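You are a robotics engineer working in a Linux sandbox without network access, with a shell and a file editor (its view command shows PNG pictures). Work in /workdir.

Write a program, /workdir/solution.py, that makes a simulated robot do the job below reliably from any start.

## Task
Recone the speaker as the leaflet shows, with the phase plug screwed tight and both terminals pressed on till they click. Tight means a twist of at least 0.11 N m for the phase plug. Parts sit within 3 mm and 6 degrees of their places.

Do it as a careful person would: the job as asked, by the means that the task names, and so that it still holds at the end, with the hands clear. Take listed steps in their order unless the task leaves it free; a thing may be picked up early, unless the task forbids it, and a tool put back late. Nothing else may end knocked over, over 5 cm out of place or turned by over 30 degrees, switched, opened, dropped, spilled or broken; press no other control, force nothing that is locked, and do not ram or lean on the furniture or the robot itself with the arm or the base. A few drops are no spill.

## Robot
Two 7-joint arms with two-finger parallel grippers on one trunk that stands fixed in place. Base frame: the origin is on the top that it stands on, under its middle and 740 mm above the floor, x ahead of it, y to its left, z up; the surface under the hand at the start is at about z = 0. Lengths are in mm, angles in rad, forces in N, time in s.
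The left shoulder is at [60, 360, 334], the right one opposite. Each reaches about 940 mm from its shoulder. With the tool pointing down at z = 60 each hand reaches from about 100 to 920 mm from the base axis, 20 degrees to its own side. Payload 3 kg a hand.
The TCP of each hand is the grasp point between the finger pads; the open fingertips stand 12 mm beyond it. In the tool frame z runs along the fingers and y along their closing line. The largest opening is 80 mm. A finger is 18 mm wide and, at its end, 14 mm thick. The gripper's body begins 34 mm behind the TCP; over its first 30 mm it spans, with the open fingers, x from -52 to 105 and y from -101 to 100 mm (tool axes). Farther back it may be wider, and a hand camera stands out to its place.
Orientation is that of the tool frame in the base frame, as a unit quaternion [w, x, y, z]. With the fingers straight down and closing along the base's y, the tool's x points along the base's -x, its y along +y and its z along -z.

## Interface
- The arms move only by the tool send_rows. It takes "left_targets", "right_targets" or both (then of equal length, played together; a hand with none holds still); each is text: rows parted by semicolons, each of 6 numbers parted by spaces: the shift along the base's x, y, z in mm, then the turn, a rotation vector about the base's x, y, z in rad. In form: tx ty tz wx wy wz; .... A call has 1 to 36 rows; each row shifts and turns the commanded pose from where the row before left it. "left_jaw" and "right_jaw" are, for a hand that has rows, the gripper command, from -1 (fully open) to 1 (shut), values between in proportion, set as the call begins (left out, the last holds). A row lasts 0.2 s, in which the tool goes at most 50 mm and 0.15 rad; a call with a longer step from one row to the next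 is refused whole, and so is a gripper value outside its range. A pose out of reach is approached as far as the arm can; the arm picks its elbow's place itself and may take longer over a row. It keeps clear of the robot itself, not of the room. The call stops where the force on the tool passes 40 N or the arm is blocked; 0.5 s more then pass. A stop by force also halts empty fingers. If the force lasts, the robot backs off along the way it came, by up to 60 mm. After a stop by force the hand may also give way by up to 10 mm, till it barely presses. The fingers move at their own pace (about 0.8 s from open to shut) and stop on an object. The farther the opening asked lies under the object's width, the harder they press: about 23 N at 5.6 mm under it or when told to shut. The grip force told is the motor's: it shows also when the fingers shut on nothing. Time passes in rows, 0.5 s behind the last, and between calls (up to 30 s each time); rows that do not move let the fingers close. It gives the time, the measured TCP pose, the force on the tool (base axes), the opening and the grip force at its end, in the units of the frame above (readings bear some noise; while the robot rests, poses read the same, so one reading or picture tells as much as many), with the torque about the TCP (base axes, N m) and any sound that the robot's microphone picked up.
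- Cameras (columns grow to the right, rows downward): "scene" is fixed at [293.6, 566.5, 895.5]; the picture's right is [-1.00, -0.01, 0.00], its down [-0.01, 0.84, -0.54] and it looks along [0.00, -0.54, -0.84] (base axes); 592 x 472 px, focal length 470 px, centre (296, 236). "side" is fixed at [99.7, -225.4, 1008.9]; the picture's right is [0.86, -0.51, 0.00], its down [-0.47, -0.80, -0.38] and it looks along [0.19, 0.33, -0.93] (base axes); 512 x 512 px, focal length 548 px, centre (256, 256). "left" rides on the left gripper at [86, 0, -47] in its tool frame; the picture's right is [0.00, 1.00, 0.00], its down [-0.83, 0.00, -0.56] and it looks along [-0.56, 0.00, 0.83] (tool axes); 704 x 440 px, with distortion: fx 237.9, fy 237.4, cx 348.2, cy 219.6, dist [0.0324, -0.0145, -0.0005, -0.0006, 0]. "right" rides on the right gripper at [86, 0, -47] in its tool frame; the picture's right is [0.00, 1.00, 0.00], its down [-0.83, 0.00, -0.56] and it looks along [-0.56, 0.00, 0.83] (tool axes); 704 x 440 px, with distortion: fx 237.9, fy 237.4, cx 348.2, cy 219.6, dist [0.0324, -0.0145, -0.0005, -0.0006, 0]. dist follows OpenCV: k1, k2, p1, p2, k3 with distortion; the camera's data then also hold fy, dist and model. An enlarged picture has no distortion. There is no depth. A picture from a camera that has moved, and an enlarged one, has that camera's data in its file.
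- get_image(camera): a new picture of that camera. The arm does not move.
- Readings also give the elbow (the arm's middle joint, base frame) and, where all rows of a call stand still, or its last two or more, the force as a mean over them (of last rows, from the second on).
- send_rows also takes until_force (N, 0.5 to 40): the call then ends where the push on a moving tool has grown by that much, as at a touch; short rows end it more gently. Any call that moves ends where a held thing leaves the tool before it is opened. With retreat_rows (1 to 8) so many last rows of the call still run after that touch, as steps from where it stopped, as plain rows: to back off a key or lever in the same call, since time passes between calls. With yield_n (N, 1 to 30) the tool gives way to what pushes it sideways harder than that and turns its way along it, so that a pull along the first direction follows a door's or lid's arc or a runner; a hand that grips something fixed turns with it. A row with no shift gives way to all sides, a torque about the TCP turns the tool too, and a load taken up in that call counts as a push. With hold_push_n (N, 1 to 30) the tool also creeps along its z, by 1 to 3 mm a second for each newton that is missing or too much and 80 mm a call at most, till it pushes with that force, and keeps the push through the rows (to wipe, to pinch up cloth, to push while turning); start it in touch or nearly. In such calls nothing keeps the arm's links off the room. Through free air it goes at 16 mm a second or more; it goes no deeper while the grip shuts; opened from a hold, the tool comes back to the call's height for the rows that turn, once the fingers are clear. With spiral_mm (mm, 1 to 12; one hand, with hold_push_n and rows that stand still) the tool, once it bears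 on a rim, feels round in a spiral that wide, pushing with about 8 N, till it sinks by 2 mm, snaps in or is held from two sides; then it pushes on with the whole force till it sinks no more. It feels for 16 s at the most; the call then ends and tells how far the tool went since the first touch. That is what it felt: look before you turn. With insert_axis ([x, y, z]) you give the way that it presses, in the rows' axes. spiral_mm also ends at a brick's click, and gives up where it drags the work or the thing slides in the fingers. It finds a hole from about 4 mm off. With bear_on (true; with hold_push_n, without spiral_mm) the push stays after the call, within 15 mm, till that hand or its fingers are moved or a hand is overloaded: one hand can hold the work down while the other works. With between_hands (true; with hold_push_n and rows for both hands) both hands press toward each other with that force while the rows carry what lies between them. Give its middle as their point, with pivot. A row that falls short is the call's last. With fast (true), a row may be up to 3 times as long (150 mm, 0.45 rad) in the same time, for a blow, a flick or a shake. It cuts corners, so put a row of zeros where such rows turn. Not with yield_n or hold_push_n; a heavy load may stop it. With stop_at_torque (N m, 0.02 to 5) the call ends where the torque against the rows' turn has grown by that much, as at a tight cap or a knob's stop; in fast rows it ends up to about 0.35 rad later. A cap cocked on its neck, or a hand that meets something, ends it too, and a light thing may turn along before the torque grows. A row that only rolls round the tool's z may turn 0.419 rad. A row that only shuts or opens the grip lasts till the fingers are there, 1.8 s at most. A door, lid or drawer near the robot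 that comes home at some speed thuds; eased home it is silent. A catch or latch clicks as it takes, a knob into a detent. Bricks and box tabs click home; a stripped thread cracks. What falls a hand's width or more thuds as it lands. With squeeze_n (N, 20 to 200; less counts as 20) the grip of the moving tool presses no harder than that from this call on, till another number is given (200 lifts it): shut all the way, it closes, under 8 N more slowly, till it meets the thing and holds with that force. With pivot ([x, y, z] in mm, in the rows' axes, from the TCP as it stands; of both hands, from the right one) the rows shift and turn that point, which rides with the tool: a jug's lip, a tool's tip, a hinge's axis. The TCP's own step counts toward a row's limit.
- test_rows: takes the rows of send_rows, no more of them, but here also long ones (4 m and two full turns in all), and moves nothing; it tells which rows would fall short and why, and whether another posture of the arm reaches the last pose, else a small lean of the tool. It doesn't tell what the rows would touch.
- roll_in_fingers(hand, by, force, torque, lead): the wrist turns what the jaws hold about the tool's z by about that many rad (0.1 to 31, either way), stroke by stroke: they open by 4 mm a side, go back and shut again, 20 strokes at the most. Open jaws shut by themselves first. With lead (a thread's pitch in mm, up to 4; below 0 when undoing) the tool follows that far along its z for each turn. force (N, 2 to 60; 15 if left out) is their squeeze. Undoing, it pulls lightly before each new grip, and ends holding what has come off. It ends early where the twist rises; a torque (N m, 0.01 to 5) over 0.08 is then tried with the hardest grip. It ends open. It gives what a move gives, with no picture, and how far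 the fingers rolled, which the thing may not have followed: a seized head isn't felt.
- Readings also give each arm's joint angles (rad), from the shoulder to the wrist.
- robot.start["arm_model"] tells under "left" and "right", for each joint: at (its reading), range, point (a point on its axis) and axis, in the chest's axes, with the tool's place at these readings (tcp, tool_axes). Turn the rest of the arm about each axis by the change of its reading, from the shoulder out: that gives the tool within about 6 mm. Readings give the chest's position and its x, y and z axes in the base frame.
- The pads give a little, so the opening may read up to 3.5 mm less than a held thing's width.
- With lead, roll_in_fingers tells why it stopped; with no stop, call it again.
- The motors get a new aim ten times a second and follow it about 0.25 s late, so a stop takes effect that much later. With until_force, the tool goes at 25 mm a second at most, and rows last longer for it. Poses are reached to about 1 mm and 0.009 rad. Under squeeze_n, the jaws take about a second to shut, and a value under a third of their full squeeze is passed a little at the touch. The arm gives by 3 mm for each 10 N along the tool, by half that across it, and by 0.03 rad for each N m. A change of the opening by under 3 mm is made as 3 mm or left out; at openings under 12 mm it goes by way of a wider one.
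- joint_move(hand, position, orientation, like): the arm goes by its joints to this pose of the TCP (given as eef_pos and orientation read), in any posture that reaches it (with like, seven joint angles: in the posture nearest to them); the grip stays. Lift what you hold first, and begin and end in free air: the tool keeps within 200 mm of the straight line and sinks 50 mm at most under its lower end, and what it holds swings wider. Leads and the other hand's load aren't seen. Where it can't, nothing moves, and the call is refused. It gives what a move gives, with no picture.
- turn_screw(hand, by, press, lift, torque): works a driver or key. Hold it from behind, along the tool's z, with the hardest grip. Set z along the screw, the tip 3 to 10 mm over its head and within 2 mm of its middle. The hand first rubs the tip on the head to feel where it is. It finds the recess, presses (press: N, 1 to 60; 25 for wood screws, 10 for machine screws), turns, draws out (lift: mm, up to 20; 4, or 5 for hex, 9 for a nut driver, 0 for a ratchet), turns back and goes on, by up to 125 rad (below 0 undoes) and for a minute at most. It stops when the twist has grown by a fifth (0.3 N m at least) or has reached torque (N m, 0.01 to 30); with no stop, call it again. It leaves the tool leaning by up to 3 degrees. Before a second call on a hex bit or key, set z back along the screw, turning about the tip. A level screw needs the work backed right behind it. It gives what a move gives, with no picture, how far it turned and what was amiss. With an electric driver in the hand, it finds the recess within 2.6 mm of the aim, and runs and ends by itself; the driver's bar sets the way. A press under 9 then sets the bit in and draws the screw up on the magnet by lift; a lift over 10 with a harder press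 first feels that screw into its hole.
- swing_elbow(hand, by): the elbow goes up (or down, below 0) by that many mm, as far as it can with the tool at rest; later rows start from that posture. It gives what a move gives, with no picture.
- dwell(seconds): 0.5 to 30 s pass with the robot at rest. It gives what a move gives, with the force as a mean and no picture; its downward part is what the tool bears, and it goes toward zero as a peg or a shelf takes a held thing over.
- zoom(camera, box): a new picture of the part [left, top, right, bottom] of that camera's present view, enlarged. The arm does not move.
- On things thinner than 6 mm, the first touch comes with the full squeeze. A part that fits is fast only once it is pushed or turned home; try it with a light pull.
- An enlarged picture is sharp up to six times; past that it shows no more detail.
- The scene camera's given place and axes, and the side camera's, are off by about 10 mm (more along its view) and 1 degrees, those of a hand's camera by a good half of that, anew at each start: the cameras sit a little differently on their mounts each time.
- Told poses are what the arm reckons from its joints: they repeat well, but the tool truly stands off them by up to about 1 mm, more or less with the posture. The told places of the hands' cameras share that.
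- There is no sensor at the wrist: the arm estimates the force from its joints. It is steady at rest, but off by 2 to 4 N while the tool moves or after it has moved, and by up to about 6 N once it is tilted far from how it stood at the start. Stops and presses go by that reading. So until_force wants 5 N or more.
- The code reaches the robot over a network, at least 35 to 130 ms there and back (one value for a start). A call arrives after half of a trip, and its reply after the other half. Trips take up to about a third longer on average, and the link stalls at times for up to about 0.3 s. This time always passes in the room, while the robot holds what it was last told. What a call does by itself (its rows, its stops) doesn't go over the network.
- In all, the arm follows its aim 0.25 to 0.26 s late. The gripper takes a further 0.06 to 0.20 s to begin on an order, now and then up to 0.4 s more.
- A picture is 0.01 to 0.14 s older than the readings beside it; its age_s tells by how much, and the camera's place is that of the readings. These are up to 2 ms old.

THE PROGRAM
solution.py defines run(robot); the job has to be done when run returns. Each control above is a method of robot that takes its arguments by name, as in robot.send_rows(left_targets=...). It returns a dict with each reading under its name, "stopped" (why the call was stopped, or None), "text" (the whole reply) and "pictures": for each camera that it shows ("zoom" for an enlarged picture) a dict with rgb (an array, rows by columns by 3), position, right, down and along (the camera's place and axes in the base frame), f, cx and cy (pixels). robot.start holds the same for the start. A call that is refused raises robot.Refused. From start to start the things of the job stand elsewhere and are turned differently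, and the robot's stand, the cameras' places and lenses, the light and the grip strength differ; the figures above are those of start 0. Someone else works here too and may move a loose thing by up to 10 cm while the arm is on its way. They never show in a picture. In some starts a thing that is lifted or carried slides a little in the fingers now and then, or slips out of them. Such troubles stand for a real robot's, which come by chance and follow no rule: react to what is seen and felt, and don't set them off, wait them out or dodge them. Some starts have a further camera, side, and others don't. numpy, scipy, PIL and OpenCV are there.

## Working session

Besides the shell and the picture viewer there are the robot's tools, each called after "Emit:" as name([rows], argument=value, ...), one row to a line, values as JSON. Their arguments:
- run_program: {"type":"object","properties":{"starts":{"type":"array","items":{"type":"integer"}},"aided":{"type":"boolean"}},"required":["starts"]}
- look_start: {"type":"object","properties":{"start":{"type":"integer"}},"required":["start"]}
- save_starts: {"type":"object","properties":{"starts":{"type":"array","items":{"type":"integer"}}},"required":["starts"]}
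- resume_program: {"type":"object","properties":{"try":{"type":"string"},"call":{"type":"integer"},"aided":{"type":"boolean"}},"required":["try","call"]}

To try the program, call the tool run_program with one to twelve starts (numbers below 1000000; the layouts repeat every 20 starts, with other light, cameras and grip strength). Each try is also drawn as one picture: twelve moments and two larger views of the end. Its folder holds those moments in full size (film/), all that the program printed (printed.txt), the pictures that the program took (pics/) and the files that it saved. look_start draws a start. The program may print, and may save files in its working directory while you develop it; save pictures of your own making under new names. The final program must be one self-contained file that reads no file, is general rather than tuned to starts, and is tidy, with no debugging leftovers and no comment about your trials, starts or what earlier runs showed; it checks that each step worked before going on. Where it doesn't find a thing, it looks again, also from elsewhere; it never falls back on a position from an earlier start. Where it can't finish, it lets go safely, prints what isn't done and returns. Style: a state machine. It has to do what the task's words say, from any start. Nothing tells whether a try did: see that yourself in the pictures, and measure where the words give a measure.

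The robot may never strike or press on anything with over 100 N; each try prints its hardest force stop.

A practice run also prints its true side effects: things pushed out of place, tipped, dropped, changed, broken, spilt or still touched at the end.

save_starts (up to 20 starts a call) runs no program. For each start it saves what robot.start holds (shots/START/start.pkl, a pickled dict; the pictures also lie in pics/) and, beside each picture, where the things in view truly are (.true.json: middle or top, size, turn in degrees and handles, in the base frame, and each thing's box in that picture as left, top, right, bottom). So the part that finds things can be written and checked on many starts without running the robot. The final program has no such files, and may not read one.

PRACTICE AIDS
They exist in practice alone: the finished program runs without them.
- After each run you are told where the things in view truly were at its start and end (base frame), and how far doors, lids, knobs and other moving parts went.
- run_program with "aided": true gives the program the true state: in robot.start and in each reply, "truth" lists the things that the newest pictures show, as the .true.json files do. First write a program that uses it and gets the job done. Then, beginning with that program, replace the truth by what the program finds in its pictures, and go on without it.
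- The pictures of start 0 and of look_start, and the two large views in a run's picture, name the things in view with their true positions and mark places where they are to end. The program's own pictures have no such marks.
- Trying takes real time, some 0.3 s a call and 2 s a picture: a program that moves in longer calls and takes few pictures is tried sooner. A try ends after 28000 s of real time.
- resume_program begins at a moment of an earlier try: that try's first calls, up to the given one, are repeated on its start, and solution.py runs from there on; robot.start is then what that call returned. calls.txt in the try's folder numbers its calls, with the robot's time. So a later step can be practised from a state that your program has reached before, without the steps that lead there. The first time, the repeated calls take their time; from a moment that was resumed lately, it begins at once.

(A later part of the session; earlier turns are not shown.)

Emit:
run_program(starts=[400,401,402,403,404,405,406,407,408,409], aided=true)

```text
start 400: the program ran to its end; ended at 930 s after 571 calls; force stops 0; side effects: none; picture: runs/030_start400/film.png
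truly, at the start (base frame, mm): voice coil middle [250.0, 218.0, 30.0], turned -88.0 degrees; yellow spider middle [423.0, -151.0, 11.0], turned -100.0 degrees; paper cone middle [354.0, 321.0, 20.0], turned -88.0 degrees; cork gasket middle [430.0, -271.0, 11.0], turned -100.0 degrees; cork gasket middle [377.0, -261.0, 11.0], turned -100.0 degrees; cork gasket middle [323.0, -252.0, 11.0], turned -100.0 degrees; cork gasket middle [270.0, -242.0, 11.0], turned -100.0 degrees; phase plug middle [228.0, 295.0, 18.0], turned -82.0 degrees; red terminal middle [102.0, -102.0, 8.0], turned -92.0 degrees; black terminal middle [277.0, -111.0, 13.0], turned 54.0 degrees; recone leaflet middle [610.0, 75.0, 133.0], turned -90.0 degrees; speaker basket middle [340.0, 65.0, 43.0], turned -90.0 degrees; cream parts tray middle [353.0, -202.0, 7.0], turned -100.0 degrees; green parts tray middle [333.0, 302.0, 9.0], turned -88.0 degrees
truly, at the end (base frame, mm): voice coil middle [357.0, 65.0, 37.0], turned -111.0 degrees; yellow spider middle [356.0, 66.0, 50.0], turned -80.0 degrees; paper cone middle [357.0, 64.0, 71.0], turned -99.0 degrees; cork gasket middle [285.0, 65.0, 88.0], turned 89.0 degrees; cork gasket middle [430.0, 63.0, 88.0], turned -91.0 degrees; cork gasket middle [357.0, 138.0, 88.0], turned 0.0 degrees; cork gasket middle [357.0, -7.0, 88.0], turned 180.0 degrees; phase plug middle [357.0, 65.0, 82.0], turned -35.0 degrees; red terminal middle [245.0, 45.0, 44.0], turned -71.0 degrees; black terminal middle [246.0, 85.0, 44.0], turned -169.0 degrees; red grille cloth middle [436.0, 557.0, 21.0], its own corners [[453.0, 646.0, 1.0], [517.0, 549.0, 1.0], [337.0, 503.0, 1.0], [368.0, 551.0, 37.0]], 23% lying open; cream parts tray middle [353.0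, -202.0, 7.0], turned -100.0 degrees; green parts tray middle [333.0, 302.0, 9.0], turned -88.0 degrees

start 401: the program ran to its end; ended at 881 s after 522 calls; force stops 0; side effects: none; picture: runs/030_start401/film.png
truly, at the start (base frame, mm): voice coil middle [260.0, 228.0, 30.0], turned -90.0 degrees; yellow spider middle [414.0, -123.0, 11.0], turned -90.0 degrees; paper cone middle [367.0, 328.0, 20.0], turned -90.0 degrees; cork gasket middle [442.0, -239.0, 11.0], turned -90.0 degrees; cork gasket middle [388.0, -240.0, 11.0], turned -90.0 degrees; cork gasket middle [334.0, -240.0, 11.0], turned -90.0 degrees; cork gasket middle [280.0, -240.0, 11.0], turned -90.0 degrees; phase plug middle [246.0, 360.0, 18.0], turned 76.0 degrees; red terminal middle [241.0, -145.0, 13.0], turned 179.0 degrees; black terminal middle [169.0, -210.0, 8.0], turned 104.0 degrees; recone leaflet middle [607.0, 15.0, 133.0], turned -92.0 degrees; cream parts tray middle [354.0, -186.0, 7.0], turned -90.0 degrees; speaker basket middle [340.0, 65.0, 43.0], turned -90.0 degrees; green parts tray middle [345.0, 310.0, 9.0], turned -90.0 degrees
truly, at the end (base frame, mm): voice coil middle [356.0, 65.0, 37.0], turned -110.0 degrees; yellow spider middle [357.0, 64.0, 50.0], turned -80.0 degrees; paper cone middle [355.0, 65.0, 71.0], turned -101.0 degrees; cork gasket middle [284.0, 65.0, 88.0], turned 90.0 degrees; cork gasket middle [428.0, 64.0, 88.0], turned -90.0 degrees; cork gasket middle [356.0, 137.0, 88.0], turned 0.0 degrees; cork gasket middle [356.0, -7.0, 88.0], turned 180.0 degrees; phase plug middle [356.0, 65.0, 82.0], turned -35.0 degrees; red terminal middle [245.0, 45.0, 44.0], turned -90.0 degrees; black terminal middle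 [245.0, 85.0, 44.0], turned -178.0 degrees; red grille cloth middle [436.0, 557.0, 21.0], its own corners [[453.0, 646.0, 1.0], [517.0, 550.0, 1.0], [337.0, 503.0, 1.0], [367.0, 551.0, 37.0]], 23% lying open; green parts tray middle [345.0, 310.0, 9.0], turned -90.0 degrees; cream parts tray middle [354.0, -186.0, 7.0], turned -90.0 degrees

start 402: the program ran to its end; ended at 808 s after 484 calls; force stops 0; side effects: none; picture: runs/030_start402/film.png
truly, at the start (base frame, mm): voice coil middle [260.0, 228.0, 30.0], turned -90.0 degrees; yellow spider middle [422.0, -112.0, 11.0], turned -88.0 degrees; paper cone middle [367.0, 328.0, 20.0], turned -90.0 degrees; cork gasket middle [453.0, -227.0, 11.0], turned -88.0 degrees; cork gasket middle [399.0, -229.0, 11.0], turned -88.0 degrees; cork gasket middle [345.0, -230.0, 11.0], turned -88.0 degrees; cork gasket middle [291.0, -232.0, 11.0], turned -88.0 degrees; phase plug middle [253.0, 298.0, 36.0], turned -90.0 degrees; red terminal middle [281.0, -70.0, 13.0], turned -13.0 degrees; black terminal middle [202.0, -141.0, 8.0], turned -25.0 degrees; recone leaflet middle [605.0, 78.0, 133.0], turned -90.0 degrees; cream parts tray middle [363.0, -176.0, 7.0], turned -88.0 degrees; green parts tray middle [345.0, 310.0, 9.0], turned -90.0 degrees; speaker basket middle [340.0, 65.0, 43.0], turned -90.0 degrees; red grille cloth middle [436.0, 557.0, 21.0], its own corners [[453.0, 646.0, 1.0], [517.0, 549.0, 1.0], [337.0, 503.0, 1.0], [368.0, 551.0, 37.0]], 23% lying open
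truly, at the end (base frame, mm): voice coil middle [356.0, 64.0, 37.0], turned -110.0 degrees; yellow spider middle [357.0, 64.0, 50.0], turned -88.0 degrees; paper cone middle [356.0, 65.0, 71.0], turned -90.0 degrees; cork gasket middle [284.0, 66.0, 88.0], turned 89.0 degrees; cork gasket middle [428.0, 65.0, 88.0], turned -90.0 degrees; cork gasket middle [357.0, 137.0, 88.0], turned 0.0 degrees; cork gasket middle [357.0, -7.0, 88.0], turned 180.0 degrees; phase plug middle [356.0, 65.0, 82.0], turned -121.0 degrees; red terminal middle [245.0, 45.0, 44.0], turned -34.0 degrees; black terminal middle [246.0, 85.0, 44.0], turned -128.0 degrees; red grille cloth middle [436.0, 557.0, 21.0], its own corners [[453.0, 646.0, 1.0], [517.0, 549.0, 1.0], [337.0, 503.0, 1.0], [368.0, 551.0, 37.0]], 23% lying open; green parts tray middle [345.0, 310.0, 9.0], turned -90.0 degrees; cream parts tray middle [363.0, -176.0, 7.0], turned -88.0 degrees; recone leaflet middle [605.0, 78.0, 133.0], turned -90.0 degrees

start 403: the program ran to its end; ended at 901 s after 540 calls; force stops 0; side effects: none; picture: runs/030_start403/film.png
truly, at the start (base frame, mm): voice coil middle [259.0, 222.0, 30.0], turned -90.0 degrees; yellow spider middle [405.0, -128.0, 11.0], turned -90.0 degrees; paper cone middle [380.0, 262.0, 20.0], turned 4.0 degrees; cork gasket middle [433.0, -244.0, 11.0], turned -90.0 degrees; cork gasket middle [379.0, -244.0, 11.0], turned -90.0 degrees; cork gasket middle [325.0, -244.0, 11.0], turned -90.0 degrees; cork gasket middle [271.0, -244.0, 11.0], turned -90.0 degrees; phase plug middle [252.0, 347.0, 18.0], turned 66.0 degrees; red terminal middle [184.0, -174.0, 8.0], turned -106.0 degrees; black terminal middle [261.0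, -155.0, 13.0], turned -113.0 degrees; recone leaflet middle [611.0, 77.0, 133.0], turned -89.0 degrees; cream parts tray middle [345.0, -190.0, 7.0], turned -90.0 degrees; speaker basket middle [340.0, 65.0, 43.0], turned -90.0 degrees; green parts tray middle [344.0, 304.0, 9.0], turned -90.0 degrees
truly, at the end (base frame, mm): voice coil middle [357.0, 65.0, 37.0], turned -109.0 degrees; yellow spider middle [358.0, 66.0, 50.0], turned -79.0 degrees; paper cone middle [357.0, 64.0, 71.0], turned -6.0 degrees; cork gasket middle [284.0, 64.0, 88.0], turned 89.0 degrees; cork gasket middle [429.0, 64.0, 88.0], turned -90.0 degrees; cork gasket middle [356.0, 136.0, 88.0], turned 0.0 degrees; cork gasket middle [357.0, -8.0, 88.0], turned 180.0 degrees; phase plug middle [357.0, 65.0, 82.0], turned -1.0 degrees; red terminal middle [246.0, 45.0, 44.0], turned -60.0 degrees; black terminal middle [246.0, 85.0, 44.0], turned -126.0 degrees; red grille cloth middle [436.0, 557.0, 21.0], its own corners [[453.0, 646.0, 1.0], [517.0, 550.0, 1.0], [337.0, 503.0, 1.0], [367.0, 551.0, 37.0]], 23% lying open; green parts tray middle [344.0, 304.0, 9.0], turned -90.0 degrees; cream parts tray middle [345.0, -190.0, 7.0], turned -90.0 degrees; recone leaflet middle [611.0, 77.0, 133.0], turned -89.0 degrees

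start 404: the program ran to its end; ended at 897 s after 525 calls; force stops 0; side effects: none; picture: runs/030_start404/film.png
truly, at the start (base frame, mm): voice coil middle [260.0, 228.0, 30.0], turned -90.0 degrees; yellow spider middle [407.0, -120.0, 11.0], turned -91.0 degrees; paper cone middle [367.0, 328.0, 20.0], turned -90.0 degrees; cork gasket middle [434.0, -237.0, 11.0], turned -91.0 degrees; cork gasket middle [380.0, -236.0, 11.0], turned -91.0 degrees; cork gasket middle [326.0, -236.0, 11.0], turned -91.0 degrees; cork gasket middle [273.0, -234.0, 11.0], turned 89.0 degrees; phase plug middle [259.0, 370.0, 18.0], turned -49.0 degrees; red terminal middle [125.0, -106.0, 8.0], turned 109.0 degrees; black terminal middle [113.0, -144.0, 8.0], turned 13.0 degrees; recone leaflet middle [601.0, 53.0, 133.0], turned -87.0 degrees; cream parts tray middle [347.0, -182.0, 7.0], turned -91.0 degrees; green parts tray middle [345.0, 310.0, 9.0], turned -90.0 degrees; speaker basket middle [340.0, 65.0, 43.0], turned -90.0 degrees
truly, at the end (base frame, mm): voice coil middle [357.0, 65.0, 37.0], turned -110.0 degrees; yellow spider middle [357.0, 66.0, 50.0], turned -91.0 degrees; paper cone middle [357.0, 65.0, 71.0], turned -90.0 degrees; cork gasket middle [285.0, 65.0, 88.0], turned 90.0 degrees; cork gasket middle [429.0, 63.0, 88.0], turned -91.0 degrees; cork gasket middle [357.0, 137.0, 88.0], turned -1.0 degrees; cork gasket middle [355.0, -8.0, 88.0], turned 180.0 degrees; phase plug middle [357.0, 65.0, 82.0], turned -115.0 degrees; red terminal middle [246.0, 45.0, 44.0], turned -31.0 degrees; black terminal middle [246.0, 85.0, 44.0], turned -144.0 degrees; red grille cloth middle [436.0, 557.0, 21.0], its own corners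 [[453.0, 646.0, 1.0], [517.0, 549.0, 1.0], [337.0, 503.0, 1.0], [368.0, 551.0, 37.0]], 23% lying open; green parts tray middle [345.0, 310.0, 9.0], turned -90.0 degrees; cream parts tray middle [347.0, -182.0, 7.0], turned -91.0 degrees

start 405: the program ran to its end; ended at 852 s after 491 calls; force stops 0; side effects: none; picture: runs/030_start405/film.png
truly, at the start (base frame, mm): voice coil middle [260.0, 228.0, 30.0], turned -90.0 degrees; yellow spider middle [421.0, -133.0, 11.0], turned -91.0 degrees; paper cone middle [367.0, 328.0, 20.0], turned -90.0 degrees; cork gasket middle [447.0, -249.0, 11.0], turned -91.0 degrees; cork gasket middle [393.0, -248.0, 11.0], turned -91.0 degrees; cork gasket middle [339.0, -247.0, 11.0], turned -91.0 degrees; cork gasket middle [285.0, -246.0, 11.0], turned -91.0 degrees; phase plug middle [266.0, 335.0, 18.0], turned 29.0 degrees; red terminal middle [252.0, -163.0, 13.0], turned 75.0 degrees; black terminal middle [175.0, -133.0, 8.0], turned 67.0 degrees; recone leaflet middle [610.0, 75.0, 133.0], turned -90.0 degrees; cream parts tray middle [360.0, -194.0, 7.0], turned -91.0 degrees; green parts tray middle [345.0, 310.0, 9.0], turned -90.0 degrees; speaker basket middle [340.0, 65.0, 43.0], turned -90.0 degrees; red grille cloth middle [436.0, 557.0, 21.0], its own corners [[453.0, 646.0, 1.0], [517.0, 549.0, 1.0], [337.0, 503.0, 1.0], [368.0, 551.0, 37.0]], 23% lying open
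truly, at the end (base frame, mm): voice coil middle [357.0, 66.0, 37.0], turned -109.0 degrees; yellow spider middle [356.0, 66.0, 50.0], turned -61.0 degrees; paper cone middle [357.0, 66.0, 71.0], turned -100.0 degrees; cork gasket middle [284.0, 65.0, 88.0], turned 90.0 degrees; cork gasket middle [428.0, 66.0, 88.0], turned -90.0 degrees; cork gasket middle [355.0, 137.0, 88.0], turned 1.0 degrees; cork gasket middle [357.0, -6.0, 88.0], turned -180.0 degrees; phase plug middle [357.0, 66.0, 82.0], turned 38.0 degrees; red terminal middle [246.0, 45.0, 44.0], turned -24.0 degrees; black terminal middle [246.0, 85.0, 44.0], turned 127.0 degrees; red grille cloth middle [436.0, 557.0, 21.0], its own corners [[453.0, 646.0, 1.0], [517.0, 549.0, 1.0], [337.0, 503.0, 1.0], [368.0, 551.0, 37.0]], 23% lying open; green parts tray middle [345.0, 310.0, 9.0], turned -90.0 degrees; cream parts tray middle [360.0, -194.0, 7.0], turned -91.0 degrees

start 406: the program ran to its end; ended at 901 s after 537 calls; force stops 0; side effects: none; picture: runs/030_start406/film.png
truly, at the start (base frame, mm): voice coil middle [260.0, 228.0, 30.0], turned -90.0 degrees; yellow spider middle [405.0, -110.0, 11.0], turned -88.0 degrees; paper cone middle [367.0, 328.0, 20.0], turned -90.0 degrees; cork gasket middle [437.0, -225.0, 11.0], turned -88.0 degrees; cork gasket middle [383.0, -227.0, 11.0], turned -88.0 degrees; cork gasket middle [329.0, -229.0, 11.0], turned -88.0 degrees; cork gasket middle [275.0, -231.0, 11.0], turned -88.0 degrees; phase plug middle [253.0, 298.0, 36.0], turned -90.0 degrees; red terminal middle [157.0, -116.0, 8.0], turned -16.0 degrees; black terminal middle [134.0, -210.0, 8.0], turned -123.0 degrees; recone leaflet middle [602.0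, 43.0, 133.0], turned -88.0 degrees; cream parts tray middle [347.0, -174.0, 7.0], turned -88.0 degrees
truly, at the end (base frame, mm): voice coil middle [357.0, 65.0, 37.0], turned -110.0 degrees; yellow spider middle [356.0, 65.0, 50.0], turned -88.0 degrees; paper cone middle [357.0, 65.0, 71.0], turned -90.0 degrees; cork gasket middle [429.0, 63.0, 88.0], turned -91.0 degrees; cork gasket middle [356.0, -7.0, 88.0], turned 180.0 degrees; cork gasket middle [357.0, 136.0, 88.0], turned -1.0 degrees; cork gasket middle [285.0, 65.0, 88.0], turned 90.0 degrees; phase plug middle [357.0, 65.0, 82.0], turned -80.0 degrees; red terminal middle [246.0, 45.0, 44.0], turned -25.0 degrees; black terminal middle [246.0, 85.0, 44.0], turned -126.0 degrees; red grille cloth middle [436.0, 557.0, 21.0], its own corners [[453.0, 646.0, 1.0], [517.0, 549.0, 1.0], [337.0, 503.0, 1.0], [368.0, 551.0, 37.0]], 23% lying open; green parts tray middle [345.0, 310.0, 9.0], turned -90.0 degrees; cream parts tray middle [347.0, -174.0, 7.0], turned -88.0 degrees

start 407: the program ran to its end; ended at 861 s after 509 calls; force stops 0; side effects: none; picture: runs/030_start407/film.png
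truly, at the start (base frame, mm): voice coil middle [260.0, 228.0, 30.0], turned -90.0 degrees; yellow spider middle [429.0, -126.0, 11.0], turned -94.0 degrees; paper cone middle [367.0, 328.0, 20.0], turned -90.0 degrees; cork gasket middle [449.0, -244.0, 11.0], turned -94.0 degrees; cork gasket middle [395.0, -240.0, 11.0], turned -94.0 degrees; cork gasket middle [341.0, -236.0, 11.0], turned -94.0 degrees; cork gasket middle [287.0, -233.0, 11.0], turned -94.0 degrees; phase plug middle [253.0, 298.0, 36.0], turned -90.0 degrees; red terminal middle [132.0, -152.0, 8.0], turned 78.0 degrees; black terminal middle [170.0, -210.0, 8.0], turned -131.0 degrees; recone leaflet middle [610.0, 75.0, 133.0], turned -90.0 degrees; cream parts tray middle [365.0, -184.0, 7.0], turned -94.0 degrees; speaker basket middle [340.0, 65.0, 43.0], turned -90.0 degrees; green parts tray middle [345.0, 310.0, 9.0], turned -90.0 degrees
truly, at the end (base frame, mm): voice coil middle [357.0, 65.0, 37.0], turned -110.0 degrees; yellow spider middle [358.0, 65.0, 50.0], turned -83.0 degrees; paper cone middle [357.0, 66.0, 71.0], turned -90.0 degrees; cork gasket middle [284.0, 66.0, 88.0], turned 90.0 degrees; cork gasket middle [429.0, 65.0, 88.0], turned -90.0 degrees; cork gasket middle [356.0, 138.0, 88.0], turned 1.0 degrees; cork gasket middle [357.0, -7.0, 88.0], turned 179.0 degrees; phase plug middle [357.0, 65.0, 82.0], turned -121.0 degrees; red terminal middle [246.0, 45.0, 44.0], turned -2.0 degrees; black terminal middle [246.0, 85.0, 44.0], turned -145.0 degrees; red grille cloth middle [436.0, 557.0, 21.0], its own corners [[453.0, 646.0, 1.0], [517.0, 550.0, 1.0], [337.0, 503.0, 1.0], [367.0, 551.0, 37.0]], 23% lying open; green parts tray middle [345.0, 310.0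, 9.0], turned -90.0 degrees; cream parts tray middle [365.0, -184.0, 7.0], turned -94.0 degrees

start 408: the program ran to its end; ended at 890 s after 522 calls; force stops 0; side effects: none; picture: runs/030_start408/film.png
truly, at the start (base frame, mm): voice coil middle [260.0, 228.0, 30.0], turned -90.0 degrees; yellow spider middle [418.0, -136.0, 11.0], turned -97.0 degrees; paper cone middle [367.0, 328.0, 20.0], turned -90.0 degrees; cork gasket middle [432.0, -255.0, 11.0], turned -97.0 degrees; cork gasket middle [378.0, -248.0, 11.0], turned -97.0 degrees; cork gasket middle [325.0, -242.0, 11.0], turned -97.0 degrees; cork gasket middle [271.0, -235.0, 11.0], turned -97.0 degrees; phase plug middle [239.0, 337.0, 18.0], turned -96.0 degrees; red terminal middle [159.0, -181.0, 8.0], turned -75.0 degrees; black terminal middle [267.0, -135.0, 13.0], turned 26.0 degrees; recone leaflet middle [610.0, 75.0, 133.0], turned -90.0 degrees; speaker basket middle [340.0, 65.0, 43.0], turned -90.0 degrees; cream parts tray middle [351.0, -190.0, 7.0], turned -97.0 degrees; green parts tray middle [345.0, 310.0, 9.0], turned -90.0 degrees
truly, at the end (base frame, mm): voice coil middle [357.0, 65.0, 37.0], turned -112.0 degrees; yellow spider middle [356.0, 65.0, 50.0], turned -68.0 degrees; paper cone middle [357.0, 64.0, 71.0], turned -91.0 degrees; cork gasket middle [285.0, 66.0, 88.0], turned 89.0 degrees; cork gasket middle [429.0, 63.0, 88.0], turned -91.0 degrees; cork gasket middle [358.0, 137.0, 88.0], turned -1.0 degrees; cork gasket middle [355.0, -8.0, 88.0], turned 179.0 degrees; phase plug middle [357.0, 64.0, 82.0], turned -45.0 degrees; red terminal middle [245.0, 47.0, 44.0], turned -40.0 degrees; black terminal middle [246.0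, 87.0, 44.0], turned -127.0 degrees; red grille cloth middle [436.0, 557.0, 21.0], its own corners [[453.0, 646.0, 1.0], [517.0, 550.0, 1.0], [337.0, 503.0, 1.0], [367.0, 551.0, 37.0]], 23% lying open; green parts tray middle [345.0, 310.0, 9.0], turned -90.0 degrees; cream parts tray middle [351.0, -190.0, 7.0], turned -97.0 degrees

start 409: the program ran to its end; ended at 896 s after 526 calls; force stops 0; side effects: none; picture: runs/030_start409/film.png
truly, at the start (base frame, mm): voice coil middle [269.0, 228.0, 30.0], turned -87.0 degrees; yellow spider middle [415.0, -130.0, 11.0], turned -90.0 degrees; paper cone middle [371.0, 333.0, 20.0], turned -87.0 degrees; cork gasket middle [442.0, -246.0, 11.0], turned -90.0 degrees; cork gasket middle [388.0, -245.0, 11.0], turned -90.0 degrees; cork gasket middle [334.0, -245.0, 11.0], turned -90.0 degrees; cork gasket middle [252.0, -256.0, 11.0], turned 105.0 degrees; phase plug middle [259.0, 297.0, 36.0], turned -87.0 degrees; red terminal middle [115.0, -112.0, 8.0], turned 99.0 degrees; black terminal middle [247.0, -97.0, 13.0], turned -144.0 degrees; recone leaflet middle [600.0, 32.0, 133.0], turned -90.0 degrees; speaker basket middle [340.0, 65.0, 43.0], turned -90.0 degrees; green parts tray middle [350.0, 314.0, 9.0], turned -87.0 degrees; cream parts tray middle [355.0, -191.0, 7.0], turned -90.0 degrees
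truly, at the end (base frame, mm): voice coil middle [356.0, 65.0, 37.0], turned -109.0 degrees; yellow spider middle [356.0, 65.0, 50.0], turned -81.0 degrees; paper cone middle [357.0, 65.0, 71.0], turned -87.0 degrees; cork gasket middle [357.0, -8.0, 88.0], turned 180.0 degrees; cork gasket middle [430.0, 64.0, 88.0], turned -91.0 degrees; cork gasket middle [358.0, 137.0, 88.0], turned 0.0 degrees; cork gasket middle [285.0, 65.0, 88.0], turned 90.0 degrees; phase plug middle [357.0, 65.0, 82.0], turned -107.0 degrees; red terminal middle [246.0, 45.0, 44.0], turned -30.0 degrees; black terminal middle [246.0, 85.0, 44.0], turned -133.0 degrees; red grille cloth middle [436.0, 557.0, 21.0], its own corners [[453.0, 646.0, 1.0], [517.0, 549.0, 1.0], [337.0, 503.0, 1.0], [368.0, 551.0, 37.0]], 23% lying open; green parts tray middle [350.0, 314.0, 9.0], turned -87.0 degrees; cream parts tray middle [355.0, -191.0, 7.0], turned -90.0 degrees
```

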